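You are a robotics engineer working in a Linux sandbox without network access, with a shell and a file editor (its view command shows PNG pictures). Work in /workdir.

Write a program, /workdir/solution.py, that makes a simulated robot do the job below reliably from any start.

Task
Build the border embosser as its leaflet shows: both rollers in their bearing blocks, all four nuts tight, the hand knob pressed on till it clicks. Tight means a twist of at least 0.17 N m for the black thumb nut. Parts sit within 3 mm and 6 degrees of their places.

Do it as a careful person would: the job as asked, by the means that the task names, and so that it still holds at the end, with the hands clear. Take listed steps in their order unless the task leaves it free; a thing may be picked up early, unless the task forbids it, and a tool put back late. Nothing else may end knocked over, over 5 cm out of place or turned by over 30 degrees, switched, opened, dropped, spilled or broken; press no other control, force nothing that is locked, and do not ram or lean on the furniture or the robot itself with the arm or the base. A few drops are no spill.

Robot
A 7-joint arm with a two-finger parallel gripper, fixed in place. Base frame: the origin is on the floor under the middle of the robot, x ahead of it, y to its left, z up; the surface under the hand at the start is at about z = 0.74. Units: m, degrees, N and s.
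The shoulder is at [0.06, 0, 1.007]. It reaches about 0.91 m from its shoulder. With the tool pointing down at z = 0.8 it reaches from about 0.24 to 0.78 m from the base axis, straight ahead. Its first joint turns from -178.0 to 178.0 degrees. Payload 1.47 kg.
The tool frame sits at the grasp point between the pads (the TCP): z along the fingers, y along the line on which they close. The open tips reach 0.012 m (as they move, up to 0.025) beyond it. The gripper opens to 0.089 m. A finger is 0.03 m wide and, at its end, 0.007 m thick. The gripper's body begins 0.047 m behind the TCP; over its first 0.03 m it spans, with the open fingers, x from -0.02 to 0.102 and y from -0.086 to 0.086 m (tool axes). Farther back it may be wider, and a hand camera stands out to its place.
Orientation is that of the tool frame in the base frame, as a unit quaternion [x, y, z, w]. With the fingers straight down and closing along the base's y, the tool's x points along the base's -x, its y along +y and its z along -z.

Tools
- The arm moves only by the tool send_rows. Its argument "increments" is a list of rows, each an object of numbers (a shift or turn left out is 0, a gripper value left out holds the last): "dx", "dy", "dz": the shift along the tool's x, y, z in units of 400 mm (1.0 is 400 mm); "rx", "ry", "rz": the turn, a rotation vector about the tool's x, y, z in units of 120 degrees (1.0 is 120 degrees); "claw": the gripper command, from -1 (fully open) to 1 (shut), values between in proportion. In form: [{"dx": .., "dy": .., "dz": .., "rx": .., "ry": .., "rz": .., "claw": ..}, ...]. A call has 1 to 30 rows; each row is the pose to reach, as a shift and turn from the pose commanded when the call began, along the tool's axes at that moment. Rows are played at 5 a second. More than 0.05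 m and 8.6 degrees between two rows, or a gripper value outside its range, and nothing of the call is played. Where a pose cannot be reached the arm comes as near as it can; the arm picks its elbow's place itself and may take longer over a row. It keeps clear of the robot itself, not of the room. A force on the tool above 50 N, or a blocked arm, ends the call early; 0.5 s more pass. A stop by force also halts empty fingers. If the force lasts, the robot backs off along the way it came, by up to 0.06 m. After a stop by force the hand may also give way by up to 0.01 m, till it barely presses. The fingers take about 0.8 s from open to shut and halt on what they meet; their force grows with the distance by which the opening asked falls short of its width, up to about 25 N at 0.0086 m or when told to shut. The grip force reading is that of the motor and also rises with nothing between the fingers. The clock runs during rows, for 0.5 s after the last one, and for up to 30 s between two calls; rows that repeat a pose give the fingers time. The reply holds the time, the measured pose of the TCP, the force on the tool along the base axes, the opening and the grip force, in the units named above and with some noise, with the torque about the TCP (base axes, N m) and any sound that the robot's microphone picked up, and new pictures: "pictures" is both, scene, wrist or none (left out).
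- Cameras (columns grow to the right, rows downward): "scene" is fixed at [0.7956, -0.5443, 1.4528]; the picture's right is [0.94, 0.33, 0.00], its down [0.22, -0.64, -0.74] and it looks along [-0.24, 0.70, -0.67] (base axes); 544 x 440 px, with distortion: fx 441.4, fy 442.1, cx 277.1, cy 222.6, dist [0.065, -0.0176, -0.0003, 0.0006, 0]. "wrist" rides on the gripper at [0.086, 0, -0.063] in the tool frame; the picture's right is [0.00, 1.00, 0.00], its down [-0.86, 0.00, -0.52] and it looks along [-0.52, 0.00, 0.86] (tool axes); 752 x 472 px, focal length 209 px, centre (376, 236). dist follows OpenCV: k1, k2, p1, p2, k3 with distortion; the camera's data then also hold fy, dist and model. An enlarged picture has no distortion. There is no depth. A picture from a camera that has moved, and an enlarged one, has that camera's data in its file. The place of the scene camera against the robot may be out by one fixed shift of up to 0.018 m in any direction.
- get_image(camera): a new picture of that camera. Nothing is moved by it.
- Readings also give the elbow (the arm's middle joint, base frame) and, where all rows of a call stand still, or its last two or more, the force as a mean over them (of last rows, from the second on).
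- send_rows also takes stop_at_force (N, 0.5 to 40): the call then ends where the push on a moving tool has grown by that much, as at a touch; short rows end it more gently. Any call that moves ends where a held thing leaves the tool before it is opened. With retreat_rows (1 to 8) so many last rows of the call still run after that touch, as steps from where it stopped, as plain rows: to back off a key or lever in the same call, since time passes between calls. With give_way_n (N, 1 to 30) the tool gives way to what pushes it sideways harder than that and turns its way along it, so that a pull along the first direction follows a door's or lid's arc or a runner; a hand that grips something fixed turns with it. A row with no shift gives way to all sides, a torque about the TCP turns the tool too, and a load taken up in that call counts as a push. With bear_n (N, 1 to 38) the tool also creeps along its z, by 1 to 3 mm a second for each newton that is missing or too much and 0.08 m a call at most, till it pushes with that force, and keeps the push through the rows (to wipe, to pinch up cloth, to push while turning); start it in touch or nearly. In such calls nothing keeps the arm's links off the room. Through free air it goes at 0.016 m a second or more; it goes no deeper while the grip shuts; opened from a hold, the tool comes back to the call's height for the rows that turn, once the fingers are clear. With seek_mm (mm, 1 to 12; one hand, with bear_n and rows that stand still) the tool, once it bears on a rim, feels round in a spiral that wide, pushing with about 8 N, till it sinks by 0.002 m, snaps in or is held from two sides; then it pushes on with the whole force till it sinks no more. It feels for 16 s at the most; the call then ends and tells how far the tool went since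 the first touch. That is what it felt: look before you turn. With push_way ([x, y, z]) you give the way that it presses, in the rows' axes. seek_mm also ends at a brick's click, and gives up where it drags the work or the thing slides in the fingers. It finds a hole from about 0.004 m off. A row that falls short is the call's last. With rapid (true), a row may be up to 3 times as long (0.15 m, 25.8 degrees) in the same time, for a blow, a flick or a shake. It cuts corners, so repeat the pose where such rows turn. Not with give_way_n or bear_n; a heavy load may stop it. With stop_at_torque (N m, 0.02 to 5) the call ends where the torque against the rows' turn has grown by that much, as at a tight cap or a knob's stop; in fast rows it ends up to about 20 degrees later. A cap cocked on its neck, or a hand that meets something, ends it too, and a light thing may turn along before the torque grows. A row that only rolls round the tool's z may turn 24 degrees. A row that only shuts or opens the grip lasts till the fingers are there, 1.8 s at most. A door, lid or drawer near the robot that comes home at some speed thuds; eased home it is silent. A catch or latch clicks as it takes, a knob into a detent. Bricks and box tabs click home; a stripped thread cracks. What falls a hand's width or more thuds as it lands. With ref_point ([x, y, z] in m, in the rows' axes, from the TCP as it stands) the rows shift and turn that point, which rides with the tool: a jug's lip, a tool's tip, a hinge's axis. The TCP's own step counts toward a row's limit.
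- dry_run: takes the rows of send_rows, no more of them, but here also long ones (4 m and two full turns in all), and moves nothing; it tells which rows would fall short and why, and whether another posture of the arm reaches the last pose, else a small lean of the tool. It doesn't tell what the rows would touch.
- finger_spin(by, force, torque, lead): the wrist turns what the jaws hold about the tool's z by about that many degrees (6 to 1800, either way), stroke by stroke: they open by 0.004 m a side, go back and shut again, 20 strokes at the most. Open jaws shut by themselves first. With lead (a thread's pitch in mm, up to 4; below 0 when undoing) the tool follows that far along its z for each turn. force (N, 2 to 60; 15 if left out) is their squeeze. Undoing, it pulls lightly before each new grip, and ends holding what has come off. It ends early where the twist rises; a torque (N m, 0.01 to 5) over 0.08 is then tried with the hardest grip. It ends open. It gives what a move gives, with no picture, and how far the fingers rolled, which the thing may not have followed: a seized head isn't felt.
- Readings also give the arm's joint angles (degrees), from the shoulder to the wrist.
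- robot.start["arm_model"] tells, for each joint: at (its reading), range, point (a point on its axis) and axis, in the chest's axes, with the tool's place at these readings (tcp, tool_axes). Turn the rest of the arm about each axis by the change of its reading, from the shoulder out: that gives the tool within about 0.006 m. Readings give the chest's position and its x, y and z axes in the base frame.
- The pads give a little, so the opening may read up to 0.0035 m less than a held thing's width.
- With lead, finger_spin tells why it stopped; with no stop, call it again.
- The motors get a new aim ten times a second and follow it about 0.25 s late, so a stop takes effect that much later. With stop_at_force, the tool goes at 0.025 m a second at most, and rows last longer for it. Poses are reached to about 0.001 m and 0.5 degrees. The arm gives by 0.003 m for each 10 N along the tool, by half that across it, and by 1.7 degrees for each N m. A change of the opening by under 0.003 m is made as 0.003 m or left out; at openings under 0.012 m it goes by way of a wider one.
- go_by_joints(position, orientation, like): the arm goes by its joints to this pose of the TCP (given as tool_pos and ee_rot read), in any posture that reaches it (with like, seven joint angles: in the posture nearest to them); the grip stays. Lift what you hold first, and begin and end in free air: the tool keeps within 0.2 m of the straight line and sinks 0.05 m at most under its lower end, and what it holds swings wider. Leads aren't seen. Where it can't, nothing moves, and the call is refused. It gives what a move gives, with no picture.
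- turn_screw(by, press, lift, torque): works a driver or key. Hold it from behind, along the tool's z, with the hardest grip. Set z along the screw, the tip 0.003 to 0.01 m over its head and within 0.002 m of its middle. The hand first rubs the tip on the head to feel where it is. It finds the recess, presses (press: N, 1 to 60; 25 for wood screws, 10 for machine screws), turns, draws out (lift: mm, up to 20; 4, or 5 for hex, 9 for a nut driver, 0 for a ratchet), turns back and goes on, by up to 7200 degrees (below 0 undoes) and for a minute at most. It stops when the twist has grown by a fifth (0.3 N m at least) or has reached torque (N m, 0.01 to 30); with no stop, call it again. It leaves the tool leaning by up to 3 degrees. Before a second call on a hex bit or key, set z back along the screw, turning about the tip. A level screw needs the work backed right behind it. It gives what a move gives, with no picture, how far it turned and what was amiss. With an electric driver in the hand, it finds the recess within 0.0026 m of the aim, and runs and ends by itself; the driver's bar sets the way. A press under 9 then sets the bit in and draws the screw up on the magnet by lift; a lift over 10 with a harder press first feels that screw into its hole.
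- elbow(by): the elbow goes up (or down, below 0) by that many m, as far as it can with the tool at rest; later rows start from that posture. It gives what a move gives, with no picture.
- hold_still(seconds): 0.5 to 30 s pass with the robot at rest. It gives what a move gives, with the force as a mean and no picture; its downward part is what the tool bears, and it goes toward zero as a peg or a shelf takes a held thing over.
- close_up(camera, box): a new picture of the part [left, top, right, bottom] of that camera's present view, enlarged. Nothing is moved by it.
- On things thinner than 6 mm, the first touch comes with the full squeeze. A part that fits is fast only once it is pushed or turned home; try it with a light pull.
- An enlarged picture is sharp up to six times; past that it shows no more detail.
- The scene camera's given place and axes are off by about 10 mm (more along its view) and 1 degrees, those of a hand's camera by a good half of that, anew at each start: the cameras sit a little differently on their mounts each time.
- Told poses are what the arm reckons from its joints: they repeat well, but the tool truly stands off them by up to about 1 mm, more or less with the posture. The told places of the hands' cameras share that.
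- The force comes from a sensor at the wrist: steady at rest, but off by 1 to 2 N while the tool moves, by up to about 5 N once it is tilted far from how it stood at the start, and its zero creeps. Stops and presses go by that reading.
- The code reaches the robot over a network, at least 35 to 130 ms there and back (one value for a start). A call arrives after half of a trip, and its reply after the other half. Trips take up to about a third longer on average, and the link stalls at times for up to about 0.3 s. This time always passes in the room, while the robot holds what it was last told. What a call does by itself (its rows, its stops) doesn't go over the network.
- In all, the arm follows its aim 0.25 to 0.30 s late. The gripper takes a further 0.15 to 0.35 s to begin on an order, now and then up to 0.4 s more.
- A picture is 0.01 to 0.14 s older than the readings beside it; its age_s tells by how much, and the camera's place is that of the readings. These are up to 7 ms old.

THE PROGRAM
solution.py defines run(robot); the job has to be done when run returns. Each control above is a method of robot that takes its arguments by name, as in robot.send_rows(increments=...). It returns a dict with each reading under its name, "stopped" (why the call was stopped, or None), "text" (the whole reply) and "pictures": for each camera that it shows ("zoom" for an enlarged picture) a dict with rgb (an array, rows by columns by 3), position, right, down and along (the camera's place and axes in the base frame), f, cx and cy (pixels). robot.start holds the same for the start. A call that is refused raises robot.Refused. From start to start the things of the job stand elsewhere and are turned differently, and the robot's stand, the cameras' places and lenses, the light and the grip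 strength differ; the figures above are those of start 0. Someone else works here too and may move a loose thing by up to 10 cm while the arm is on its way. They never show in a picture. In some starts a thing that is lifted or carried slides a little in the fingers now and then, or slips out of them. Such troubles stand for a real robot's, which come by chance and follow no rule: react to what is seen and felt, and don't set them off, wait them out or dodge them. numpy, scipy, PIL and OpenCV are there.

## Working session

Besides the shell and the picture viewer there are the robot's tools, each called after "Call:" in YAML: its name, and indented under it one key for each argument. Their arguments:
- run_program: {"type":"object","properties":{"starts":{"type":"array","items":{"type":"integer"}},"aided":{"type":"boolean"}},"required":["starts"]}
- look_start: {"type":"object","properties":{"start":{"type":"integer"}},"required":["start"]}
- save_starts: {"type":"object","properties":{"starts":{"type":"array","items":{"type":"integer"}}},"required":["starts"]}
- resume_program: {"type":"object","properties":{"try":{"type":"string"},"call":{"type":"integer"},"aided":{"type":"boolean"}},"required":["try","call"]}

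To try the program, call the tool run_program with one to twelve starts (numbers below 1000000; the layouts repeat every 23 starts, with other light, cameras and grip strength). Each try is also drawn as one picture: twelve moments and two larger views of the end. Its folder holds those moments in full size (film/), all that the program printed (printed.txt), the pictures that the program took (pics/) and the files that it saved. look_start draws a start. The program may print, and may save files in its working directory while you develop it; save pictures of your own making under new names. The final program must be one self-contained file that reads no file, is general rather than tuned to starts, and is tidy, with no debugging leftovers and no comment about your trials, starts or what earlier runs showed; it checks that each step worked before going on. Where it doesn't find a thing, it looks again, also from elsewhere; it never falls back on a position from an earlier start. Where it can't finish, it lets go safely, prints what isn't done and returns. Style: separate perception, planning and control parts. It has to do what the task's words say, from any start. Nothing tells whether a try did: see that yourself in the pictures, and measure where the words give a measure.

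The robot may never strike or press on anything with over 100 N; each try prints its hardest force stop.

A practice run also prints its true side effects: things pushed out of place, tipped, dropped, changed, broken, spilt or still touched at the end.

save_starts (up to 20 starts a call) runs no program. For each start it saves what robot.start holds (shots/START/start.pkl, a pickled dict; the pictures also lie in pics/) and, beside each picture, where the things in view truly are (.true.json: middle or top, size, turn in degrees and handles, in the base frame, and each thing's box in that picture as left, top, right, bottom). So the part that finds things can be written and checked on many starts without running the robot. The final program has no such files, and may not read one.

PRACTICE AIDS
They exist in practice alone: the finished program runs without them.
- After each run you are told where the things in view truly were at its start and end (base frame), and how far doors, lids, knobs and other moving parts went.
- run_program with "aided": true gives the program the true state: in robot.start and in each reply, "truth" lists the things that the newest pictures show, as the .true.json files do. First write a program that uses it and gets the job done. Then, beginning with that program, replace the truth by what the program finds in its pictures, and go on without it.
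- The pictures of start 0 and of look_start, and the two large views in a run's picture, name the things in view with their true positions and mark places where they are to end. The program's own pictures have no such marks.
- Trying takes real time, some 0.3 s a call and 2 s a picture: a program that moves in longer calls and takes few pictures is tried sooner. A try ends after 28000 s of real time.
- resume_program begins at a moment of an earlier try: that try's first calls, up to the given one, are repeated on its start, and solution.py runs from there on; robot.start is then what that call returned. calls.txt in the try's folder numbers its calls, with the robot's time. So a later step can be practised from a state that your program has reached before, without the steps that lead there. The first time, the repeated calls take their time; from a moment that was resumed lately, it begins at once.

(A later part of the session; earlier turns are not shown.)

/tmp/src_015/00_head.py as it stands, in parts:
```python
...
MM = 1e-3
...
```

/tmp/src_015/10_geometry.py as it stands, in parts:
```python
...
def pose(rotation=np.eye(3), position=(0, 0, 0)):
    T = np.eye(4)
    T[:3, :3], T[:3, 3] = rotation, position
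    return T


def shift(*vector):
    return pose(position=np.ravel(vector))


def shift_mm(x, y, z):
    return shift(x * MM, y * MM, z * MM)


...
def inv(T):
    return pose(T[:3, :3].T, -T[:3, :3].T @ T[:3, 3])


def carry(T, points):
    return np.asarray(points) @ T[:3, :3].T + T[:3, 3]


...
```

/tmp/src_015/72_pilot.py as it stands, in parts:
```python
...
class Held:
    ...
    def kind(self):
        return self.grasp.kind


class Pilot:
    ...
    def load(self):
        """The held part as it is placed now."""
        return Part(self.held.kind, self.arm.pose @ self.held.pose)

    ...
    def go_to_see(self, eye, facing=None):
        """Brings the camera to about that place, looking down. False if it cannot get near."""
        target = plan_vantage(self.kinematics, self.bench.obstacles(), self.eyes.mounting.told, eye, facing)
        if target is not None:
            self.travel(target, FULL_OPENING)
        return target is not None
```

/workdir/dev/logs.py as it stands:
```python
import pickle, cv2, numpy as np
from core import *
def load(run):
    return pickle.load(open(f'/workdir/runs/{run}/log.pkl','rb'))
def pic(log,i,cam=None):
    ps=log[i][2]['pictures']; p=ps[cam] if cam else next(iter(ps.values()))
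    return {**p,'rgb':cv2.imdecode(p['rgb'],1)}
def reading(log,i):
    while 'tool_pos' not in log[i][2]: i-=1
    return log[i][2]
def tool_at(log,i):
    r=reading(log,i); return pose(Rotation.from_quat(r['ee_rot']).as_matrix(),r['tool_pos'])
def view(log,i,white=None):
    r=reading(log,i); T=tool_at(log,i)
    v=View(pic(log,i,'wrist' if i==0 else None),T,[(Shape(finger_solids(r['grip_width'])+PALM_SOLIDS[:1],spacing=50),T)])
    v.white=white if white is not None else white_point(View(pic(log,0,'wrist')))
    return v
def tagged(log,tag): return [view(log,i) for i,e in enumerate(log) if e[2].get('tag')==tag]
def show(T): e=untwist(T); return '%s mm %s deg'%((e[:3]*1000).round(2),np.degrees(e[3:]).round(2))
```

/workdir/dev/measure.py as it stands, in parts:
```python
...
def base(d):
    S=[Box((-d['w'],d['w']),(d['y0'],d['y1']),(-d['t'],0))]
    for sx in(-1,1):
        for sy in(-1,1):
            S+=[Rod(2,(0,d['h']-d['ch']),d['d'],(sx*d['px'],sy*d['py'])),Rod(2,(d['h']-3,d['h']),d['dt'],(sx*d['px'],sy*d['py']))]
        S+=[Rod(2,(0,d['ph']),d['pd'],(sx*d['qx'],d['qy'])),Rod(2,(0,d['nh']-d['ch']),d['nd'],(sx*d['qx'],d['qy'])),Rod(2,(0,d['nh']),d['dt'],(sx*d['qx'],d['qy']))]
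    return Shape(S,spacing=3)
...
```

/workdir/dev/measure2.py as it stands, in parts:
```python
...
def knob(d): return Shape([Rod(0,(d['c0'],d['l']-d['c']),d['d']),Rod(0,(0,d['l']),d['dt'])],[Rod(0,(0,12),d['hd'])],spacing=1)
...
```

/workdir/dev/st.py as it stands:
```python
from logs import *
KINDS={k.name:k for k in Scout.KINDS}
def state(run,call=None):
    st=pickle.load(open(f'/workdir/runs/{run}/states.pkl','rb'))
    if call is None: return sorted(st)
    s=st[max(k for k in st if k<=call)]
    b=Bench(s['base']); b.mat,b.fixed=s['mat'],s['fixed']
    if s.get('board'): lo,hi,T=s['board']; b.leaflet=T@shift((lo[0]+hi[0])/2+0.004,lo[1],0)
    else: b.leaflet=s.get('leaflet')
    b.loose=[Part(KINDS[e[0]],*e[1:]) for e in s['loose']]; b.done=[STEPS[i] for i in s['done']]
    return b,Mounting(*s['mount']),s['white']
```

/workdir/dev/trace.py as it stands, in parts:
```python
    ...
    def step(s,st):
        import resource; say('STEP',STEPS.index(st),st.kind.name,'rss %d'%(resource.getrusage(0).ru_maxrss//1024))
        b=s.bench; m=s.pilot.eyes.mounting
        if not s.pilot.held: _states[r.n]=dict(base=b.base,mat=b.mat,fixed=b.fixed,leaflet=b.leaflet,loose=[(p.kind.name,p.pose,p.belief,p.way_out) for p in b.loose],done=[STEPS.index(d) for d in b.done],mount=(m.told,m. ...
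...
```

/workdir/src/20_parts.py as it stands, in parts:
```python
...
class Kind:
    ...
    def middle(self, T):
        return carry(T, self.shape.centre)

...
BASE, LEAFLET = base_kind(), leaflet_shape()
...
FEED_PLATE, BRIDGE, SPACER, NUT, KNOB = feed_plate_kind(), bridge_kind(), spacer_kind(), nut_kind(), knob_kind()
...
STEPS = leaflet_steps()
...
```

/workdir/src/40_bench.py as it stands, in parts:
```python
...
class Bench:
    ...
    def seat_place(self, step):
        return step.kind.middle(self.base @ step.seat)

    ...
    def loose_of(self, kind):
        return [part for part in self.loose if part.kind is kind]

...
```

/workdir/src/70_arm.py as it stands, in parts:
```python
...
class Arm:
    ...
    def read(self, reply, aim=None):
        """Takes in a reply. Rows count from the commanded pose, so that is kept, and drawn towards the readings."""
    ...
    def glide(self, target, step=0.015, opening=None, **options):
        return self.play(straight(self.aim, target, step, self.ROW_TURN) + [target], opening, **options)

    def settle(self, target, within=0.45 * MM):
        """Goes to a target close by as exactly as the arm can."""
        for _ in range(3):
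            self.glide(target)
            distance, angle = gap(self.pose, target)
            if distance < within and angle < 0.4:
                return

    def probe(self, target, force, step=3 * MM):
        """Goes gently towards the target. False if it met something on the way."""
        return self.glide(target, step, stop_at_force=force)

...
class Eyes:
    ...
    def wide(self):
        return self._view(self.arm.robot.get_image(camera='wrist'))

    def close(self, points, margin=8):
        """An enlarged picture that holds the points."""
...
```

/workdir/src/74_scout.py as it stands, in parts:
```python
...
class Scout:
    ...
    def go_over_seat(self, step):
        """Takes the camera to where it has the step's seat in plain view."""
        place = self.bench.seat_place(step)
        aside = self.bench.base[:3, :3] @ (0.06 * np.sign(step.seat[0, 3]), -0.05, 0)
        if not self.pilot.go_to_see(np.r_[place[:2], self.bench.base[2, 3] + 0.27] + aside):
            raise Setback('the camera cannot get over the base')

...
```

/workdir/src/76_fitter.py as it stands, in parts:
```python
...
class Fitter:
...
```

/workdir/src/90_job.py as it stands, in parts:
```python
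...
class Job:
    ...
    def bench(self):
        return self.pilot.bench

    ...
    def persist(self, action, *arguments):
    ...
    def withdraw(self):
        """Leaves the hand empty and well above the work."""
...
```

```bash
cd /workdir && cat dev/trace.py dev/build.py; cat src/74_scout.py src/72_pilot.py src/40_bench.py
```

```text
import traceback as _tb, os as _os
_real_run=run
def _show(T): e=untwist(T); return '%s %s'%((e[:3]*1000).round(1),np.degrees(e[3:]).round(1))
def _install(r,out):
    def say(*a): out('%4d %6.0f'%(r.n,next(e[2]['time_s'] for e in r.log[::-1] if 'time_s' in e[2])),*a)
    def wrap_(cls,name,before=None,after=None):
        f=getattr(cls,name)
        def g(self,*a,**k):
            c=before(self,*a,**k) if before else None
            try: o=f(self,*a,**k)
            except Exception as e:
                if not getattr(e,'_said',0): say('!!',name,type(e).__name__,e); e._said=1
                raise
            if after: after(self,o,c,*a,**k)
            return o
        setattr(cls,name,g)
    def rd(s,o,c,reply,aim=None):
        if s.stopped or reply.get('heard'): say('      stop:',str(s.stopped)[:110],'| heard',reply.get('heard'),'F',s.force,'w',s.opening)
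    wrap_(Arm,'read',after=rd)
    wrap_(Arm,'spin',after=lambda s,o,c,*a:say('   spin',a,s.reply.get('fingers rolled'),s.reply.get('strokes'),s.joints,s.reply['moment']))
    wrap_(Pilot,'unwind',lambda s:say('   go_round (unwind)',s.arm.joints))
    wrap_(Pilot,'travel',lambda s,*a:r.n,lambda s,o,c,t,*a:sum(e[0]=='send_rows' for e in r.log[c+1:])>2 and say('   go_round: long travel',r.n-c,s.arm.joints))
    wrap_(Scout,'feel_post',after=lambda s,o,c:say('post top',o,s.arm.force,'mount',_show(s.eyes.mounting.error)))
    wrap_(Scout,'survey',after=lambda s,o,c:say('survey',_show(s.eyes.mounting.error),s.bench.base[:3,3],[(p.kind.name[:5],round(float(p.belief),2)) for p in s.bench.loose[-3:]],len(s.bench.loose)))
    wrap_(Bench,'take_stock',after=lambda s,o,c,f:len(f)<15 and say('   stock',[(p.kind.name[:5],round(float(p.belief),2),(carry(inv(s.base),p.middle)*1000).round().tolist(),round(angle_between(p.pose[:3,2],Z))) for p in f[:5]]))
    wrap_(Scout,'look_again',after=lambda s,o,c,p:say('   look_again',o and ('%.2f'%o.belief,_show(inv(p.pose)@o.pose))))
    wrap_(Scout,'look_at_base',lambda s,*a:s.bench.base,lambda s,o,c,*a:say('      base',_show(inv(c)@s.bench.base),'%.2f'%_last['fit'].support,'z %.1f'%(s.bench.base[2,3]*1000)))
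    wrap_(Scout,'look_into_hand',lambda s:s.pilot.held.pose,lambda s,o,c:say('   in hand',_show(s.pilot.held.pose@shift(s.pilot.held.kind.shape.centre)@inv(c@shift(s.pilot.held.kind.shape.centre))),((s.pilot.held.kind.middle(s.pilot.held.pose)-s.pilot.held.kind.middle(c))*1000).round(1),'%.2f'%_last['part'].belief))
    wrap_(Scout,'look_at_seat',after=lambda s,o,c,st:say('   seat',o and ('%.2f'%o.belief,_show(inv(s.bench.base@st.seat)@o.pose))))
    def tk(s,part,goal,t):
        a,b=t.start@t.grasp.tool,t.end@t.grasp.tool
        say('   take',(carry(inv(s.bench.base),part.middle)*1000).round(),'cost %.0f lean %.0f/%.0f roll %.0f/%.0f'%(t.cost,angle_between(a[:3,2],-Z),angle_between(b[:3,2],-Z),s.kinematics.roll(a),s.kinematics.roll(b)),(t.grasp.tool[:3,3]*1000).round())
    wrap_(Fitter,'take',tk,lambda s,o,c,*a:say('   held w %.1f'%(s.arm.opening*1000),s.arm.force))
    wrap_(Fitter,'insert',after=lambda s,o,c,st,seat:say('   inserted',_show(inv(s.bench.base@seat)@s.pilot.load.pose),s.arm.force,s.arm.joints))
    wrap_(Fitter,'feel_for_hole',lambda s,w:say('   SEEK from',(carry(inv(s.bench.base),s.pilot.load.pose[:3,3])*1000).round(1)),lambda s,o,c,w:say('   SEEK to',(carry(inv(s.bench.base),s.pilot.load.pose[:3,3])*1000).round(1),s.arm.reply['text'][-260:].replace('\n',' ')))
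    wrap_(Fitter,'nudge',lambda s,p:say('   !! nudge',p.kind.name))
    wrap_(Fitter,'press_till_click',lambda s,st:say('   knob before',(carry(inv(s.bench.base),s.pilot.load.pose[:3,3])*1000).round(1),s.clicked),lambda s,o,c,st:say('   knob after',(carry(inv(s.bench.base),s.pilot.load.pose[:3,3])*1000).round(1),s.arm.force))
    wrap_(Fitter,'lay_down',lambda s,e:say('   lay_down',(carry(inv(s.bench.base),e[:3,3])*1000).round()))
    def step(s,st):
        import resource; say('STEP',STEPS.index(st),st.kind.name,'rss %d'%(resource.getrusage(0).ru_maxrss//1024))
        b=s.bench; m=s.pilot.eyes.mounting
        if not s.pilot.held: _states[r.n]=dict(base=b.base,mat=b.mat,fixed=b.fixed,leaflet=b.leaflet,loose=[(p.kind.name,p.pose,p.belief,p.way_out) for p in b.loose],done=[STEPS.index(d) for d in b.done],mount=(m.told,m.error,m.offset),white=s.pilot.eyes.white,astray=s.astray,offered=s.offered and STEPS.index(s.offered),start=r.log[0][2] if not _states else None,pose=s.pilot.arm.pose)
    wrap_(Job,'carry_out',step)
    global fit_shape,best_fit,likeliest_turn
    def lt(v,p,o,f=likeliest_turn):
        q=f(v,p,o)
        if q is not p and p.belief>.5: say('   stock: turned',p.kind.name,'%.2f -> %.2f'%(p.belief,q.belief),len(v))
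        return q
    likeliest_turn=lt
    def rem(f,key):
        def g(*a,**k): _last[key]=o=f(*a,**k); return o
        return g
    fit_shape,best_fit=rem(fit_shape,'fit'),rem(best_fit,'part')
_last={}; _states={}
def run(robot):
    r=Recorder(robot); f=open('trace.txt','w')
    _install(r,lambda *a:print(*a,file=f,flush=True))
    try: _real_run(r)
    except Exception: _tb.print_exc(file=f); print(_tb.format_exc()[-600:])
    finally: r.save(); _pk.dump(_states,open('states.pkl','wb')); f.close()
"""build.py [script]: solution.py = src/*.py (+ recorder and a development script)"""
import sys, glob
parts=[open(f).read().rstrip('\n')+'\n' for f in sorted(glob.glob('/workdir/src/*.py'))]
if len(sys.argv)>1: parts+=[open('/workdir/dev/rec.py').read()]+[open(f).read() for f in sys.argv[1:]]
open('/workdir/solution.py','w').write('\n\n'.join(parts))
compile(open('/workdir/solution.py').read(),'solution.py','exec')
# ======================================================================================
# Control, part 3: going to look
# ======================================================================================
class Scout:
    KINDS = list(dict.fromkeys(step.kind for step in STEPS))
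    DEPTH_ERRORS = np.arange(-30, 31, 15) * MM  # by so much things may seem nearer till the camera is calibrated

    def __init__(self, pilot):
        self.pilot, self.arm, self.eyes, self.kinematics = pilot, pilot.arm, pilot.eyes, pilot.kinematics

    @property
    def bench(self):
        return self.pilot.bench

    def survey(self):
        """Finds the base, the leaflet and all loose parts, and learns how the camera sits on the hand."""
        bench = self.pilot.bench = Bench(self.find_base())
        leaflet_views = self.look_at_leaflet()
        bench.leaflet = find_leaflet(leaflet_views, bench.table_level)
        tiles = [view for x in (-0.36, -0.12, 0.12, 0.36) for view in self.look_along_mat(x)]
        self.calibrate(tiles)
        for view in leaflet_views + tiles:
            self.eyes.mounting.correct(view)
        bench.leaflet = find_leaflet(leaflet_views, bench.table_level)
        bench.take_stock([part for kind in self.KINDS for part in self.spot(tiles, kind, range(kind.usual_rests))])
        bench.mat = find_mat(tiles, bench.base[:3, 3], bench.mat_level, bench.bodies())
        if bench.mat is not None:
            bench.fixed = find_rests(tiles, bench.mat, bench.mat_level + REST_HEIGHT * MM, bench.bodies())
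        for kind in self.KINDS:
            self.search(kind, bench.base[:3, 3])

    def find_base(self):
        level, start = TABLE_ABOUT + MAT_THICKNESS * MM, self.arm.pose
        high = shift(0, 0, max(0.0, level + 0.36 - start[2, 3])) @ start
        for swivel in (0, 30, 60, -30, -60):
            self.arm.glide(turn(Z, swivel) @ high, 0.04)
            view = self.eyes.wide()
            guesses = [T for rise in self.DEPTH_ERRORS[::2]
                       for _, T in propose(view, BASE, [0], level + rise, within_reach, 2, 4 * MM)]
            if guesses:
                base = best_fit([view], BASE, guesses, (), 8 * MM, (15 * MM, (2, 2, 5)))
                if base.belief > LIKELY:
                    return shift(*base.pose[:2, 3], level + PLATE_THICKNESS * MM) @ turn(Z, heading(base.pose[:3, 0]))
        raise GiveUp('the base of the embosser is nowhere to be seen')

    def look_at_leaflet(self):
        """Two wide pictures, side by side, of what stands behind the base."""
        around = shift(self.bench.base[:3, 3]) @ turn(Z, self.kinematics.bearing(self.bench.base))
        first, second = (viewpoint(self.eyes.mounting.told, carry(around, (-0.06, s * 0.06, 0.46)),
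                                   heading(-around[:3, 0]), 45) for s in SIDES)
        self.arm.go_by_joints(first, self.kinematics.solve(first))
        views = [self.eyes.wide()]
        self.pilot.travel(second)
        return views + [self.eyes.wide()]

    def look_along_mat(self, x):
        base = self.bench.base
        if not self.pilot.go_to_see(carry(base, (x, -0.15, 0.36)), heading(-base[:3, 1])):
            return []
        return [self.eyes.close(carry(base, [(x, -0.29, 0), (x, 0.25, 0)]), 0)]

    def calibrate(self, tiles):
        """Looks at the base from four sides and feels how high it is."""
        bench, mounting = self.bench, self.eyes.mounting
        views = [view for view in tiles if view.inside(view.project(carry(bench.base, BASE.shape.corners))).all()]
        for roll, slant in ((105, 12), (35, 31), (-35, 12), (-105, 31)):
            facing = self.kinematics.bearing(bench.base) + 180 + roll
            eye = carry(bench.base, (0, -0.01, 0.04)) + carry(turn(Z, facing) @ turn(Y, 4 - slant), 0.25 * Z)
            self.pilot.travel(viewpoint(mounting.told, eye, facing, 31 - slant))
            views.append(self.eyes.close(carry(bench.base, BASE.shape.corners), 14))
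        fits = [max((self.base_in(view, 0.06, 8, rise) for rise in self.DEPTH_ERRORS), key=lambda fit: fit.support)
                for view in views]
        self.fit_mounting(views, fits, bench.base[2, 3], np.inf)
        fits = [self.base_in(mounting.correct(view), 0.01, 0) for view in views]
        self.fit_mounting(views, fits, self.feel_post() - POST_TOP * MM, 4 * MM)

    def fit_mounting(self, views, fits, height, within):
        """Fits the camera's mounting to those views that show the base well and within that far of where it stands."""
        sightings = [(view, fit) for view, fit in zip(views, fits)
                     if fit.support > LIKELY and gap(fit.pose, self.bench.base)[0] < within]
        if len(sightings) < 4:
            raise Setback('too few looks at the base agree')
        self.bench.base = self.eyes.mounting.calibrate(*zip(*sightings), height)

    def base_in(self, view, within, swivel, rise=0.0, others=()):
        """The base's fit in the view, about that much higher than it was, so far aside and turned by up to swivel."""
        built = self.bench.built
        T = scan(view, built, shift(rise * Z) @ self.bench.base, within, swivel)
        for reach in (5 * MM, 1.5 * MM):
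            fit = fit_shape([view], built, T, reach, others, (15 * MM, (1.5, 1.5, 5)))
            T = fit.pose
        return fit

    def feel_post(self):
        """The height of a post's top, from a light touch with the shut fingers."""
        top = carry(self.bench.base, np.array([-POST_X, -POST_Y, POST_TOP]) * MM)
        touch = tool_pose(top, self.kinematics.bearing(shift(top)) + 180) @ shift(0, 3.5 * MM, -fingertip_reach(0))
        self.pilot.travel(shift_mm(0, 0, 20) @ touch, 0)
        if self.arm.probe(shift_mm(0, 0, -20) @ touch, 2, 2 * MM):
            raise Setback('the fingers missed the post')
        self.arm.glide(shift_mm(0, 0, 2) @ self.arm.pose)
        self.arm.probe(shift_mm(0, 0, -8) @ self.arm.pose, 1.5, 0.7 * MM)
        return self.arm.pose[2, 3] - fingertip_reach(0)

    def spot(self, views, kind, rests, on_base=False):
        """The parts of the kind that may show in the views, on the mat and table or else on the base's plate."""
        bench = self.bench

        def allowed(places):
            return within_reach(places) & bench.before_leaflet(places) & (bench.over_base(places) == on_base)

        level = bench.base[2, 3] if on_base else bench.mat_level - MM
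        return find_parts(views, kind, bench.wanted(kind), rests, level, allowed, [p.body for p in bench.assembly])

    def search(self, kind, near):
        """Looks for missing parts of the kind, however they lie: first around near, then farther and farther off."""
        bench = self.bench
        first = np.r_[near[:2], bench.mat_level]
        places = carry(bench.base, lattice((-0.48, -0.2, 0), (0.48, 0.16, 0), 0.24))
        places[:, 2] = bench.mat_level
        for place in [first, *sorted(places, key=lambda place: np.linalg.norm(place - first))]:
            if not bench.lacks(kind):
                return
            views = [self.eyes.close(place + lattice((-0.15, -0.15, 0), (0.15, 0.15, 0), 1), 0) for s in SIDES
                     if self.pilot.go_to_see(place + carry(turn(Z, heading(place)), (-0.03, s * 0.08, 0.27)))]
            rests = range(len(kind.rests))
            bench.take_stock(self.spot(views, kind, rests) + self.spot(views, kind, rests, on_base=True))

    def look_again(self, part):
        """The part as a close picture from here shows it, or None if it is not there any more."""
        view = self.eyes.close(carry(part.pose, part.kind.shape.corners), 22)
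        others = self.bench.bodies(without=part)
        seen = best_fit([view], part.kind, [part.pose], others, slack=(3 * MM, 6))
        if seen.belief < CERTAIN:
            seen = max(seen, examine([view], part.kind, part.pose, view.eye, others), key=lambda p: p.belief)
        seen = likeliest_turn([view], seen, others)
        seen.pose = part.kind.nearest(part.kind.levelled(seen.pose), part.pose)
        return seen if seen.belief > LIKELY else None

    def look_at_base(self, close_view, in_front):
        """Brings the base's pose up to date, with a wide look if it has been moved. Returns its picture."""
        bench = self.bench
        view = self.eyes.close(carry(bench.base, BASE.shape.corners))
        level = shift(bench.base[:3, 3]) @ turn(Z, heading(bench.base[:3, 0]))
        fit = fit_shape([view, close_view], bench.built, level, 3 * MM, in_front, ((4 * MM, 4 * MM, MM), (0.3, 0.3, 3)))
        if fit.support < LIKELY + 0.05:
            view = self.eyes.close(carry(bench.base, lattice((-0.2, -0.2, 0), (0.2, 0.16, 0), 1)))
            fit = max(fit, self.base_in(view, 0.12, 40, others=in_front), key=lambda fit: fit.support)
        if fit.support < LIKELY - 0.05:
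            raise Setback('the base is not where it was')
        bench.base = fit.pose
        return view

    def look_into_hand(self):
        """Brings the poses of the held part and of the base up to date, from the same pictures."""
        load, tool = self.pilot.load, self.arm.pose
        view = self.eyes.close(carry(load.pose, load.kind.shape.corners), 20)
        seen = best_fit([view], load.kind, [load.pose], (), 3 * MM, (2.5 * MM, 3))
        if seen.belief < CERTAIN:
            slides = [shift(tool[:3, :3] @ (x * MM, 0, z * MM)) @ turn(tool[:3, 1], angle, load.middle) @ load.pose
                      for x, z, angle in itertools.product((-5, 0, 5), (0, 5), (-10, 0, 10))]
            seen = max(seen, best_fit([view], load.kind, slides, (), 4 * MM, (5 * MM, 8)), key=lambda p: p.belief)
        if seen.belief > DOUBTFUL + 0.1:
            self.pilot.held.pose = inv(tool) @ load.kind.nearest(seen.pose, load.pose)
        self.look_at_base(view, [self.pilot.load.body])

    def go_over_seat(self, step):
        """Takes the camera to where it has the step's seat in plain view."""
        place = self.bench.seat_place(step)
        aside = self.bench.base[:3, :3] @ (0.06 * np.sign(step.seat[0, 3]), -0.05, 0)
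        if not self.pilot.go_to_see(np.r_[place[:2], self.bench.base[2, 3] + 0.27] + aside):
            raise Setback('the camera cannot get over the base')

    def look_at_seat(self, step):
        """The step's part as it sits on its seat or on the way there, or None if it does not show there."""
        corners = carry(step.seat, step.kind.shape.corners)
        view = self.eyes.close(carry(self.bench.base, np.vstack([corners, corners - 15 * MM * step.way])), 20)
        views = [view, self.look_at_base(view, [(step.kind.shape, self.bench.base @ step.seat)])]
        base, others = self.bench.base, self.bench.bodies()
        slack = (np.where(step.way != 0, 3 * MM, 0.8 * MM), 2)
        seen = best_fit(views, step.kind, [base @ step.seat], others, 2.5 * MM, slack)
        if seen.belief < CERTAIN:
            starts = [base @ shift(-back * step.way) @ step.seat for back in np.arange(4 * MM, step.entry + MM, 4 * MM)]
            seen = max(seen, best_fit(views, step.kind, starts, others, 2.5 * MM, slack), key=lambda p: p.belief)
        return seen if seen.belief > LIKELY - 0.1 else None
# ======================================================================================
# Control, part 2: moving about the bench
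# ======================================================================================
class Setback(Exception):
    """Something went wrong that another try may put right. near is where to look for a part that went astray."""

    def __init__(self, message, near=None):
        super().__init__(message)
        self.near = near


class GiveUp(Exception):
    """The job cannot be finished."""


@dataclass
class Held:
    """A part in the fingers, with its pose in the tool frame."""
    grasp: Grasp
    pose: np.ndarray

    @property
    def kind(self):
        return self.grasp.kind


class Pilot:
    """Takes the hand, with what it holds, from place to place without touching anything."""
    CLEAR_HEIGHT = TABLE_ABOUT + 0.3

    def __init__(self, robot):
        self.arm = Arm(robot)
        self.eyes, self.kinematics = Eyes(self.arm), Kinematics(robot.start)
        self.bench, self.held = None, None

    @property
    def load(self):
        """The held part as it is placed now."""
        return Part(self.held.kind, self.arm.pose @ self.held.pose)

    def check_grip(self):
        if self.held and self.arm.stopped:
            self.arm.set_fingers(0)
        if self.held and self.arm.opening < self.held.grasp.width - 4.5 * MM:
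            lost, self.held = self.load, None
            raise Setback(f'the {lost.kind.name} slipped out of the fingers', lost.middle)

    def travel(self, target, opening=None):
        for attempt in range(4):
            body = hand_body(max(self.arm.opening, opening or 0))
            if self.held:
                corners = carry(self.held.pose, self.held.kind.shape.corners)
                body = np.concatenate([body, [[corners.min(0), corners.max(0)]]])
            if abs(self.arm.joints[2]) > 35:
                self.arm.raise_elbow()
            if abs(self.arm.joints[2]) > 75 or attempt == 2:
                self.unwind()
            route = plan_route(self.kinematics, self.bench.obstacles(), body, self.arm.aim, target)
            unhindered = self.arm.play(route, opening)
            self.check_grip()
            if unhindered and np.all(np.less(gap(self.arm.pose, target), (4 * MM, 2))):
                return
        raise Setback('the arm did not get to where it was sent')

    def rise(self):
        self.arm.glide(shift(0, 0, max(0.0, self.CLEAR_HEIGHT - self.arm.pose[2, 3])) @ self.arm.pose, 0.025)

    def unwind(self):
        """Brings an arm that has wound itself up back into its plain posture, high over the near side of the table."""
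        self.rise()
        bearing = self.kinematics.bearing(self.arm.pose)
        plain = tool_pose(carry(turn(Z, bearing), (0.5, 0, self.CLEAR_HEIGHT)), bearing + 180)
        self.arm.play(self.kinematics.crossing(self.arm.aim, plain, 0.04, 7.5))
        self.check_grip()
        self.arm.go_by_joints(plain, self.kinematics.solve(plain))
        self.check_grip()

    def go_to_see(self, eye, facing=None):
        """Brings the camera to about that place, looking down. False if it cannot get near."""
        target = plan_vantage(self.kinematics, self.bench.obstacles(), self.eyes.mounting.told, eye, facing)
        if target is not None:
            self.travel(target, FULL_OPENING)
        return target is not None
# ======================================================================================
# Perception, part 5: what is known of the bench
# ======================================================================================
class Bench:
    def __init__(self, base):
        self.base = base
        self.mat, self.leaflet = None, None
        self.fixed = np.zeros((0, 3))   # points on things that stay where they are
        self.hindrances = []            # arrays of points where the fingers seem to have met something unseen
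        self.loose = []                 # parts that lie about
        self.missed = []                # parts that were not there when the hand came for them
        self.done = []                  # steps whose parts sit on the base

    @property
    def mat_level(self):
        return self.base[2, 3] - PLATE_THICKNESS * MM

    @property
    def table_level(self):
        return self.mat_level - MAT_THICKNESS * MM

    @property
    def mounted(self):
        return [Part(step.kind, self.base @ step.seat) for step in self.done]

    @property
    def assembly(self):
        return [Part(BASE, self.base)] + self.mounted

    @property
    def built(self):
        """The base with all that is mounted on it, as one shape in the base's frame."""
        return Group([(BASE.shape, np.eye(4))] + [(step.kind.shape, step.seat) for step in self.done], 0.35)

    def seat_place(self, step):
        return step.kind.middle(self.base @ step.seat)

    def bodies(self, without=None):
        return [part.body for part in self.assembly + self.loose if part is not without]

    def loose_of(self, kind):
        return [part for part in self.loose if part.kind is kind]

    def wanted(self, kind):
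        return sum(step.kind is kind for step in STEPS if step not in self.done)

    def lacks(self, kind):
        return sum(part.belief >= LIKELY for part in self.loose_of(kind)) < self.wanted(kind)

    def strike_off(self, part):
        self.loose.remove(part)
        self.missed.append(part)

    def within_mat(self, point):
        """How far inside the mat's edge the point is."""
        return np.inf if self.mat is None else cv2.pointPolygonTest(self.mat, tuple(map(float, point[:2])), True)

    def off_mat(self, part):
        lies_low = part.kind.bottom(part.pose) < self.mat_level - 3.5 * MM
        return self.within_mat(part.middle) < (10 * MM if lies_low else -22 * MM)

    def obstacles(self, without=None):
        """All there is to hit, but for that part; beside the mat, its floor is the table."""
        points = [part.points for part in self.assembly + self.loose if part is not without]
        points += [self.fixed, *self.hindrances]
        if self.leaflet is not None:
            right, top, _ = LEAFLET.high + 4 * MM
            points.append(carry(self.leaflet, lattice((-right, 0, 3 * MM), (right, top, 3 * MM), 10 * MM)))
        return Obstacles(np.vstack(points), self.table_level if without and self.off_mat(without) else self.mat_level)

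    def before_leaflet(self, places):
        if self.leaflet is None:
            return np.ones(len(places), bool)
        x, _, z = carry(inv(self.leaflet), places).T
        return (z > 3 * MM) | (np.abs(x) > LEAFLET.high[0])

    def over_base(self, places):
        local = carry(inv(self.base), places)[:, :2]
        return ((local > BASE.shape.low[:2]) & (local < BASE.shape.high[:2])).all(1)

    def in_the_way(self, part):
        return part.way_out is not None or self.over_base(part.points).any()

    def take_stock(self, found):
        """Merges newly found parts into the known ones. Of two that overlap, the likelier stays."""
        found = [part for part in found if part.belief > LIKELY and not any(part.overlaps(m) for m in self.mounted)]
        for part in found:
            part.belief *= 0.85 ** sum(part.kind is old.kind and part.overlaps(old) for old in self.missed)
        kept = [old for old in self.loose if not any(new.kind is old.kind and new.overlaps(old) for new in found)]
        self.loose = []
        for part in without_overlaps(kept + found):
            if len(self.loose_of(part.kind)) < self.wanted(part.kind):
                self.loose.append(part)

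    def resting_places(self, part):
        """Poses in which the part can be laid down: a list for each of a few handy spots and each way up."""
        kind, points = part.kind, self.obstacles(part).points
        places = carry(self.base, lattice((-0.36, -0.2, 0), (0.36, 0.04, 0), 0.015))
        places[:, 2] = self.mat_level
        room = KDTree(points[:, :2]).query(places[:, :2])[0]
        merit = np.minimum(room, 0.07) - 0.1 * np.abs(np.hypot(*places[:, :2].T) - 0.55)
        spots, options = [], []
        for k in np.argsort(-merit):
            spot = places[k]
            if room[k] < 0.025 or self.within_mat(spot) < 0.045 or any(np.linalg.norm(spot - s) < 0.1 for s in spots):
                continue
            near = points[np.linalg.norm(points - spot, axis=1) < 0.15]
            here = [[T for T in kind.restings(up, spot) if (kind.shape.distance(carry(inv(T), near)) > 0.012).all()]
                    for up in kind.rests]
            if all(here):
                spots.append(spot)
                options += here
            if len(spots) == 3:
                break
        return options
```

```bash
cd /workdir && cat dev/rec.py && cat > dev/knob.py <<'EOF'
def _truth(tag, reply, bench):
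    for t in reply.get('truth', []) or []:
        if any(w in t.get('name','') for w in ('knob','gold','rubber','base','blue')):
            p = t.get('middle') or t.get('top')
            print(tag, t['name'], p, (carry(inv(bench.base), np.array(p))*1000).round(1), t.get('size'))
    print(tag, 'n', len(reply.get('truth', []) or []))
def _press(self, step):
    way = self.bench.base[:3, :3] @ step.way
    def say(tag):
        r = self.arm.robot.hold_still(seconds=0.5)
        print(tag, (carry(inv(self.bench.base), self.pilot.load.pose[:3,3])*1000).round(2), 'F', round(float(np.array(r.get('mean force', r['ft_force']))@way),1), self.clicked, str(self.arm.stopped)[:30])
    def look(tag):
        for pts,m in ((carry(self.bench.base, step.kind.middle(step.seat))[None],10),(carry(self.bench.base, np.array([[-.075,0,.055],[.09,0,.055]])),10)):
            self.scout_view = self.scout.eyes.close(pts, m)
    say('start'); 
    for i in range(12):
        if self.clicked: break
        self.arm.probe(shift(0.5 * MM * way) @ self.arm.aim, 6, 0.5*MM); say('step')
    for f in (3, 6, 10):
        self.arm.probe(shift(5 * MM * way) @ self.arm.aim, f, 0.5*MM); say('push %d'%f); look('p')
    for i in range(8):
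        self.arm.glide(shift(-way * 1.0 * MM) @ self.arm.aim); say('back')
    self.arm.settle(shift(way * 2.2 * MM) @ self.arm.pose, 0.7*MM); say('mid')
def _work(self):
    self.persist(self.scout.survey)
    b=self.bench
    k=b.loose_of(KNOB)[0]
    self.pilot.go_to_see(k.middle+np.array([0,0,.2]))
    rep=[]
    orig=self.pilot.eyes._view
    self.pilot.eyes._view=lambda reply:(rep.append(reply), orig(reply))[1]
    self.pilot.eyes.close(k.middle[None],20); _truth('zoom',rep[-1],b)
    for i in (0,1,4,5,6,7,8,18):
        if i==18:
            ins=Fitter.insert
            def insert(s,step,seat):
                return ins(s,step,shift_mm(4,0,0)@seat)
            Fitter.insert=insert
        self.persist(self.carry_out, STEPS[i])
    self.scout.go_over_seat(STEPS[18])
    self.pilot.eyes.close(b.seat_place(STEPS[18])[None],30); _truth('end',rep[-1],self.bench)
    self.pilot.eyes.close(carry(self.bench.base,BASE.shape.corners),30); _truth('end2',rep[-1],self.bench)
    L=self.bench.leaflet
    c=carry(L,np.array([.16,.057,0]))
    if self.pilot.go_to_see(c+L[:3,2]*0.2+np.array([0,0,.03])):
        self.pilot.eyes.close(carry(L,np.array([[.11,.01,0],[.21,.105,0]])),5)
    self.withdraw()
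Fitter.press_till_click=_press; Job.work=_work
EOF
python3 dev/build.py dev/knob.py dev/trace.py
```

```text
import pickle as _pk, time as _time
np.set_printoptions(precision=4,suppress=True,linewidth=200)
class Recorder:
    """Development wrapper: logs every call and reply."""
    def __init__(s, robot):
        s._r=robot; s.start=robot.start; s.Refused=robot.Refused; s.log=[('start',{},s._pack(robot.start))]; s.n=0
    def _pack(s,o):
        o=dict(o); o['pictures']={c:{**p,'rgb':cv2.imencode('.png',p['rgb'],[cv2.IMWRITE_PNG_COMPRESSION,1])[1]} for c,p in (o.get('pictures') or {}).items()}
        return o
    def __getattr__(s,name):
        def call(**kw):
            o=getattr(s._r,name)(**kw); s.n+=1; s.log.append((name,kw,s._pack(o))); return o
        return call
    def save(s): _pk.dump(s.log,open('log.pkl','wb'))
```

Call:
run_program:
  starts: [21]
  aided: true

```text
start 21: the program ran to its end; ended at 101 s after 36 calls; force stops 0; side effects: none; picture: runs/019_start21/film.png
truly, at the start (base frame, m): black bearing block middle [0.243, 0.54, 0.758], turned 9.0 degrees; black bearing block middle [0.174, 0.626, 0.752], turned -160.0 degrees; white bearing block middle [0.35, 0.562, 0.761], turned -45.0 degrees; white bearing block middle [0.272, 0.484, 0.761], turned -45.0 degrees; blue bearing block middle [0.494, 0.654, 0.748], turned -162.0 degrees; blue bearing block middle [0.337, 0.403, 0.754], turned -171.0 degrees; black rubber roller middle [0.732, 0.194, 0.761], turned -135.0 degrees; gold pattern roller middle [0.688, 0.139, 0.761], turned -136.0 degrees; silver feed plate middle [0.362, 0.276, 0.761], turned -50.0 degrees; cream bridge middle [0.198, 0.41, 0.762], turned -45.0 degrees; red spacer middle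 [0.541, 0.122, 0.753], turned 126.0 degrees; red spacer middle [0.635, 0.059, 0.753], turned 28.0 degrees; red spacer middle [0.607, 0.151, 0.753], turned -141.0 degrees; red spacer middle [0.666, -0.052, 0.753], turned 95.0 degrees; black thumb nut middle [0.509, 0.092, 0.753], turned -45.0 degrees; black thumb nut middle [0.564, -0.033, 0.753], turned -113.0 degrees
truly, at the end (base frame, m): black bearing block middle [0.243, 0.54, 0.758], turned 9.0 degrees; black bearing block middle [0.174, 0.626, 0.752], turned -160.0 degrees; white bearing block middle [0.35, 0.562, 0.761], turned -45.0 degrees; white bearing block middle [0.272, 0.484, 0.761], turned -45.0 degrees; blue bearing block middle [0.494, 0.654, 0.748], turned -162.0 degrees; blue bearing block middle [0.337, 0.403, 0.754], turned -171.0 degrees; black rubber roller middle [0.732, 0.194, 0.761], turned -135.0 degrees; gold pattern roller middle [0.688, 0.139, 0.761], turned -136.0 degrees; silver feed plate middle [0.362, 0.276, 0.761], turned -50.0 degrees; cream bridge middle [0.198, 0.41, 0.762], turned -45.0 degrees; red spacer middle [0.541, 0.122, 0.753], turned 126.0 degrees; red spacer middle [0.635, 0.059, 0.753], turned 28.0 degrees; red spacer middle [0.607, 0.151, 0.753], turned -141.0 degrees; red spacer middle [0.666, -0.052, 0.753], turned 95.0 degrees; black thumb nut middle [0.509, 0.092, 0.753], turned -45.0 degrees; black thumb nut middle [0.564, -0.033, 0.753], turned -113.0 degrees
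(k.middle[None],20); _truth('zoom',rep[-1],b)
                                              ~~~~~~^^^^^^^^^^^^^^^^^^
  File "solution.py", line 2231, in _truth
    print(tag, t['name'], p, (carry(inv(bench.base), np.array(p))*1000).round(1), t.get('size'))
                              ~~~~~^^^^^^^^^^^^^^^^^^^^^^^^^^^^^^
  File "solution.py", line 60, in carry
    return np.asarray(points) @ T[:3, :3].T + T[:3, 3]
           ~~~~~~~~~~~~~~~~~~~^~~~~~~~~~~~~
ValueError: matmul: Input operand 0 does not have enough dimensions (has 0, gufunc core with signature (n?,k),(k,m?)->(n?,m?) requires 1)
```

```bash
cd /workdir && python3 - <<'EOF'
import pickle
log=pickle.load(open('runs/019_start21/log.pkl','rb'))
print(log[-1][2]['truth'])
EOF
```

```text
[{'name': 'black bearing block', 'centre': [0.243, 0.54, 0.758], 'size': [0.016, 0.078, 0.024], 'yaw': 9.0, 'tilt': 0, 'foot_top_z': [0.746, 0.77]}, {'name': 'black bearing block', 'centre': [0.174, 0.626, 0.752], 'size': [0.016, 0.078, 0.024], 'yaw': -160.0, 'tilt': 0, 'foot_top_z': [0.74, 0.764]}, {'name': 'white bearing block', 'centre': [0.35, 0.562, 0.761], 'size': [0.016, 0.078, 0.031], 'yaw': -45.0, 'tilt': 0, 'foot_top_z': [0.746, 0.777]}, {'name': 'white bearing block', 'centre': [0.272, 0.484, 0.761], 'size': [0.016, 0.078, 0.031], 'yaw': -45.0, 'tilt': 0, 'foot_top_z': [0.746, 0.777]}, {'name': 'blue bearing block', 'centre': [0.494, 0.654, 0.748], 'size': [0.016, 0.078, 0.016], 'yaw': -162.0, 'tilt': 0, 'foot_top_z': [0.74, 0.756]}, {'name': 'blue bearing block', 'centre': [0.337, 0.403, 0.754], 'size': [0.016, 0.078, 0.016], 'yaw': -171.0, 'tilt': 0, 'foot_top_z': [0.746, 0.762]}, {'name': 'black rubber roller', 'centre': [0.732, 0.194, 0.761], 'size': [0.029, 0.029, 0.138], 'yaw': -135.0, 'tilt': 90, 'foot_top_z':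 [0.746, 0.775]}, {'name': 'gold pattern roller', 'centre': [0.688, 0.139, 0.761], 'size': [0.029, 0.029, 0.155], 'yaw': -136.0, 'tilt': 90, 'foot_top_z': [0.746, 0.775]}, {'name': 'silver feed plate', 'centre': [0.362, 0.276, 0.761], 'size': [0.098, 0.05, 0.014], 'yaw': -50.0, 'tilt': 0, 'foot_top_z': [0.754, 0.768]}, {'name': 'cream bridge', 'centre': [0.198, 0.41, 0.762], 'size': [0.138, 0.078, 0.016], 'yaw': -45.0, 'tilt': 0, 'foot_top_z': [0.754, 0.77]}, {'name': 'red spacer', 'centre': [0.541, 0.122, 0.753], 'size': [0.016, 0.016, 0.014], 'yaw': 126.0, 'tilt': 0, 'foot_top_z': [0.746, 0.76]}, {'name': 'red spacer', 'centre': [0.635, 0.059, 0.753], 'size': [0.016, 0.016, 0.014], 'yaw': 28.0, 'tilt': 0, 'foot_top_z': [0.746, 0.76]}, {'name': 'red spacer', 'centre': [0.607, 0.151, 0.753], 'size': [0.016, 0.016, 0.014], 'yaw': -141.0, 'tilt': 0, 'foot_top_z': [0.746, 0.76]}, {'name': 'red spacer', 'centre': [0.666, -0.052, 0.753], 'size': [0.016, 0.016, 0.014], 'yaw': 95.0, 'tilt': 0, 'foot_top_z': [0.746, 0.76]}, {'name': 'black thumb nut', 'centre': [0.509, 0.092, 0.753], 'size': [0.025, 0.025, 0.015], 'yaw': -45.0, 'tilt': 0, 'foot_top_z': [0.746, 0.761]}, {'name': 'black thumb nut', 'centre': [0.564, -0.033, 0.753], 'size': [0.025, 0.025, 0.015], 'yaw': -113.0, 'tilt': 0, 'foot_top_z': [0.746, 0.761]}]
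```

```bash
cd /workdir && python3 - <<'EOF'
s=open('dev/knob.py').read()
s=s.replace("p = t.get('middle') or t.get('top')","p = t['centre']")
s=s.replace("    self.pilot.eyes.close(k.middle[None],20); _truth('zoom',rep[-1],b)\n","    self.pilot.eyes.wide(); _truth('wide',rep[-1],b)\n")
s=s.replace("    self.scout.go_over_seat(STEPS[18])\n","    self.pilot.eyes.wide(); _truth('wide0',rep[-1],self.bench)\n    self.scout.go_over_seat(STEPS[18])\n    self.pilot.eyes.wide(); _truth('wide1',rep[-1],self.bench)\n")
s=s.replace("say('push %d'%f); look('p')","say('push %d'%f); look('p'); _truth('held',self.arm.robot.get_image(camera='wrist'),self.bench)")
s=s.replace("say('mid')","say('mid'); _truth('held',self.arm.robot.get_image(camera='wrist'),self.bench)")
s=s.replace("('knob','gold','rubber','base','blue')","('knob','gold')")
s=s.replace("_truth('end',rep[-1],self.bench)","pass").replace("_truth('end2',rep[-1],self.bench)","pass")
open('dev/knob.py','w').write(s)
EOF
python3 dev/build.py dev/knob.py dev/trace.py
```

```text
(no output)
```

Call:
run_program:
  starts: [21]
  aided: true

```text
start 21: the program ran to its end; ended at 905 s after 525 calls; force stops 0; side effects: em knob is still touched; picture: runs/020_start21/film.png
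truly, at the start (base frame, m): black bearing block middle [0.243, 0.54, 0.758], turned 9.0 degrees; black bearing block middle [0.174, 0.626, 0.752], turned -160.0 degrees; white bearing block middle [0.35, 0.562, 0.761], turned -45.0 degrees; white bearing block middle [0.272, 0.484, 0.761], turned -45.0 degrees; blue bearing block middle [0.494, 0.654, 0.748], turned -162.0 degrees; blue bearing block middle [0.337, 0.403, 0.754], turned -171.0 degrees; black rubber roller middle [0.732, 0.194, 0.761], turned -135.0 degrees; gold pattern roller middle [0.688, 0.139, 0.761], turned -136.0 degrees; silver feed plate middle [0.362, 0.276, 0.761], turned -50.0 degrees; cream bridge middle [0.198, 0.41, 0.762], turned -45.0 degrees; red spacer middle [0.541, 0.122, 0.753], turned 126.0 degrees; red spacer middle [0.635, 0.059, 0.753], turned 28.0 degrees; red spacer middle [0.607, 0.151, 0.753], turned -141.0 degrees; red spacer middle [0.666, -0.052, 0.753], turned 95.0 degrees; black thumb nut middle [0.509, 0.092, 0.753], turned -45.0 degrees; black thumb nut middle [0.564, -0.033, 0.753], turned -113.0 degrees
truly, at the end (base frame, m): black bearing block middle [0.473, 0.388, 0.772], turned -45.0 degrees; black bearing block middle [0.557, 0.303, 0.772], turned 135.0 degrees; white bearing block middle [0.472, 0.388, 0.799], turned -45.0 degrees; white bearing block middle [0.557, 0.303, 0.799], turned -45.0 degrees; blue bearing block middle [0.557, 0.302, 0.823], turned 135.0 degrees; blue bearing block middle [0.472, 0.388, 0.823], turned 135.0 degrees; black rubber roller middle [0.732, 0.194, 0.761], turned -135.0 degrees; gold pattern roller middle [0.521, 0.339, 0.814], turned 45.0 degrees; silver feed plate middle [0.362, 0.276, 0.761], turned -50.0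 degrees; cream bridge middle [0.198, 0.41, 0.762], turned -45.0 degrees; red spacer middle [0.541, 0.122, 0.753], turned 126.0 degrees; red spacer middle [0.635, 0.059, 0.753], turned 28.0 degrees; red spacer middle [0.607, 0.151, 0.753], turned -141.0 degrees; red spacer middle [0.666, -0.052, 0.753], turned 95.0 degrees; black thumb nut middle [0.509, 0.092, 0.753], turned -45.0 degrees; black thumb nut middle [0.564, -0.033, 0.753], turned -113.0 degrees
wide gold pattern roller [0.688, 0.139, 0.761] [268.4 -22.9   0.9] [0.029, 0.029, 0.155]
wide n 16
Setback: the hand knob would not go in.
Setback: the hand knob would not go in.
Setback: the hand knob would not go in.
Setback: the hand knob is not where it was.
Setback: the hand knob would not go in.
Setback: the hand knob would not go in.
Setback: the hand knob would not go in.
Setback: the hand knob would not go in.
Setback: the hand knob would not go in.
Setback: the hand knob would not go in.
Traceback (most recent call last):
  File "solution.py", line 2336, in run
    try: _real_run(r)
         ~~~~~~~~~^^^
  File "solution.py", line 2208, in run
    Job(robot).work()
    ~~~~~~~~~~~~~~~^^
  File "solution.py", line 2265, in _work
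    self.persist(self.carry_out, STEPS[i])
    ~~~~~~~~~~~~^^^^^^^^^^^^^^^^^^^^^^^^^^
  File "solution.py", line 2113, in persist
    raise GiveUp(last)
<run_path>.GiveUp: the hand knob would not go in
```

```bash
cd /workdir && grep -n -A28 "STEP 18" runs/020_start21/trace.txt | head -50 | cut -c1-200; python3 - <<'EOF'
import sys; sys.path.insert(0,'dev')
from st import *
log=load('020_start21')
ks=state('020_start21'); print(ks)
b,m,w=state('020_start21',ks[7])
for i in range(ks[7],ks[7]+32):
    r=log[i][2]
    if 'tool_pos' in r: print(i,log[i][0],(carry(inv(b.base),np.array(r['tool_pos']))*1000).round(1),r['ft_force'],r.get('heard'),[t['name'] for t in r.get('truth',[]) if 'knob' in t['name']])
print([i for i,e in enumerate(log) if any('knob' in t['name'] for t in e[2].get('truth',[]))])
EOF
```

```text
81: 175    312 STEP 18 hand knob rss 297
82- 175    312    take [  69. -173.    7.] cost 12 lean 0/0 roll 68/74 [ 18.   0. -15.]
83- 178    317    look_again ('0.88', '[1.6 0.  1.1] [-0.  -0.  -0.2]')
84- 182    324    held w 44.6 [ 0.2  0.2 -0.1]
85- 185    327       base [-0.7 -0.  -0.3] [-0.1  0.2  0.1] 0.86 z 760.8
86- 185    327    in hand [-0.3  0.4 -0. ] [ 0.  -0.3 -0.1] [-0.4  0.4 -0.1] 0.87
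87- 191    336       base [-0.4 -0.  -0.2] [0. 0. 0.] 0.86 z 760.7
88- 191    336    in hand [-0.2 -0.1 -0.1] [-0.  -0.2  0. ] [-0.2 -0.1 -0.1] 0.88
89- 197    344       base [ 0.3  0.1 -0.1] [-0. -0. -0.] 0.86 z 760.5
90- 197    344    in hand [0.  0.1 0.2] [-0.   0.1  0. ] [0.1 0.  0.2] 0.88
91- 203    353       base [-0.2 -0.2  0.1] [-0.  0.  0.] 0.86 z 760.6
92- 203    353    in hand [ 0.1 -0.1  0.1] [ 0.  -0.  -0.1] [ 0.1 -0.1  0.1] 0.88
93- 206    360 !! insert Setback the hand knob would not go in
94: 206    360 STEP 18 hand knob rss 297
95- 206    360    lay_down [-222.   16.    8.]
96- 214    375       base [0.4 0.4 0.1] [-0.  -0.1 -0.1] 0.85 z 760.8
97- 214    375    seat None
98- 214    375    take [-226.   25.    8.] cost 9 lean 0/0 roll -1/74 [ 18.   0. -15.]
99- 216    380    look_again ('0.85', '[ 0.3 -2.3 -0.7] [0.  0.  0.5]')
100- 220    388    held w 45.2 [-0.1 -0.1 -0.1]
101- 223    393       base [-0.2 -0.2 -0.1] [0.  0.1 0.1] 0.86 z 760.7
102- 223    393    in hand [-0.2  0.1  0.9] [ 0.  -0.6 -0. ] [-0.4  0.1  0.8] 0.87
103- 229    402       base [-0.1 -0.1  0. ] [0. 0. 0.] 0.86 z 760.7
104- 229    402    in hand [ 0.1 -0.1 -0.1] [-0.  -0.1  0.1] [ 0.1 -0.1 -0.1] 0.87
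105- 235    410       base [-0.1  0.2  0. ] [-0.  0. -0.] 0.87 z 760.7
106- 235    410    in hand [-0.3 -0.2  0.1] [ 0. -0. -0.] [-0.3 -0.2  0.1] 0.87
107- 241    419       base [ 0.2 -0.3  0. ] [ 0. -0. -0.] 0.87 z 760.7
108- 241    419    in hand [ 0.3  0.2 -0.1] [-0.   0.   0.1] [ 0.3  0.1 -0.1] 0.87
109- 244    426 !! insert Setback the hand knob would not go in
110: 244    426 STEP 18 hand knob rss 297
111- 244    426    lay_down [-222.   16.    8.]
112- 252    441       base [ 0.2  0.1 -0.1] [-0.1 -0.1 -0.1] 0.86 z 760.6
113- 252    441    seat None
114- 252    441    take [-225.   25.    8.] cost 9 lean 0/0 roll -1/74 [ 18.   0. -15.]
115- 254    446    look_again ('0.86', '[-0.6 -1.4 -0.6] [ 0.  0. -0.]')
116- 258    454    held w 45.2 [ 0.   0.1 -0.2]
117- 261    459       base [-0.1 -0.  -0. ] [0.  0.1 0.1] 0.87 z 760.6
118- 261    459    in hand [0.3 0.1 0.7] [-0.  -0.5  0. ] [0.2 0.1 0.6] 0.87
119- 267    468       base [-0.1  0.1 -0. ] [ 0.  0. -0.] 0.86 z 760.6
120- 267    468    in hand [-0.2 -0.   0.1] [-0.   0.1  0. ] [-0.1 -0.   0.1] 0.87
121- 273    476       base [-0.2 -0.1  0.2] [ 0. -0. -0.] 0.86 z 760.8
122- 273    476    in hand [-0.1  0.1 -0.2] [-0.  -0.   0.1] [-0.1  0.1 -0.2] 0.88
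123- 279    485       base [ 0.1 -0.  -0.2] [-0.   0.1 -0. ] 0.86 z 760.6
124- 279    485    in hand [ 0.  -0.   0.2] [ 0.  -0.1  0. ] [-0.  -0.   0.2] 0.88
125- 282    492 !! insert Setback the hand knob would not go in
126: 282    492 STEP 18 hand knob rss 303
127- 282    492    lay_down [-222.   16.    8.]
128- 290    507       base [0.4 0.4 0.1] [ 0.  -0.1 -0.1] 0.86 z 760.7
129- 290    507    seat None
130- 290    507    take [-226.   25.    8.] cost 9 lean 0/0 roll -1/74 [ 18.   0. -15.]
[36, 55, 76, 95, 116, 135, 154, 175, 292]
176 elbow [ 60.5   0.  158.7] [0.2, 0.0, 0.2] None []
177 send_rows [  77.5 -173.6   61.5] [0.0, 0.0, 0.2] None []
179 send_rows [  79.1 -172.8   63. ] [0.3, -0.3, 0.2] None []
180 send_rows [  78.9 -173.    23. ] [0.2, 0.1, 0.3] None []
181 send_rows [  78.6 -173.2   23. ] [0.2, 0.0, 0.5] None []
182 send_rows [  78.6 -173.5   38.4] [0.2, 0.2, -0.1] None []
183 send_rows [111.    0.8 149.6] [0.0, 0.2, -0.2] None []
186 send_rows [111.    0.6 149.6] [0.2, 0.2, -0.1] None []
187 send_rows [110.9   0.6  68.9] [-0.2, 0.0, -0.2] None []
188 send_rows [110.8   0.8  69. ] [-0.1, 0.1, -0.3] None []
189 send_rows [111.    1.2 149. ] [0.1, 0.0, 0.0] None []
192 send_rows [111.    1.1 148.7] [0.1, -0.1, 0.0] None []
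193 send_rows [110.8   0.1  68.6] [0.1, 0.1, -0.1] None []
194 send_rows [110.8   0.2  68.9] [0.1, 0.1, 0.0] None []
195 send_rows [111.7   0.6 148.6] [0.0, 0.1, -0.2] None []
198 send_rows [111.    0.5 149.4] [0.2, -0.3, -0.2] None []
199 send_rows [111.   -0.2  68.2] [-0.1, 0.0, -0.2] None []
200 send_rows [111.   -0.1  68.5] [-0.2, 0.1, -0.1] None []
201 send_rows [111.    0.4 149.5] [0.2, 0.1, 0.0] None []
204 send_rows [111.    0.4 149.4] [0.2, 0.0, -0.1] None []
205 send_rows [110.6   0.5  68.5] [-0.2, -0.1, -0.1] None []
206 send_rows [110.6   0.5  68.6] [-0.2, 0.1, -0.1] None []
[]
```

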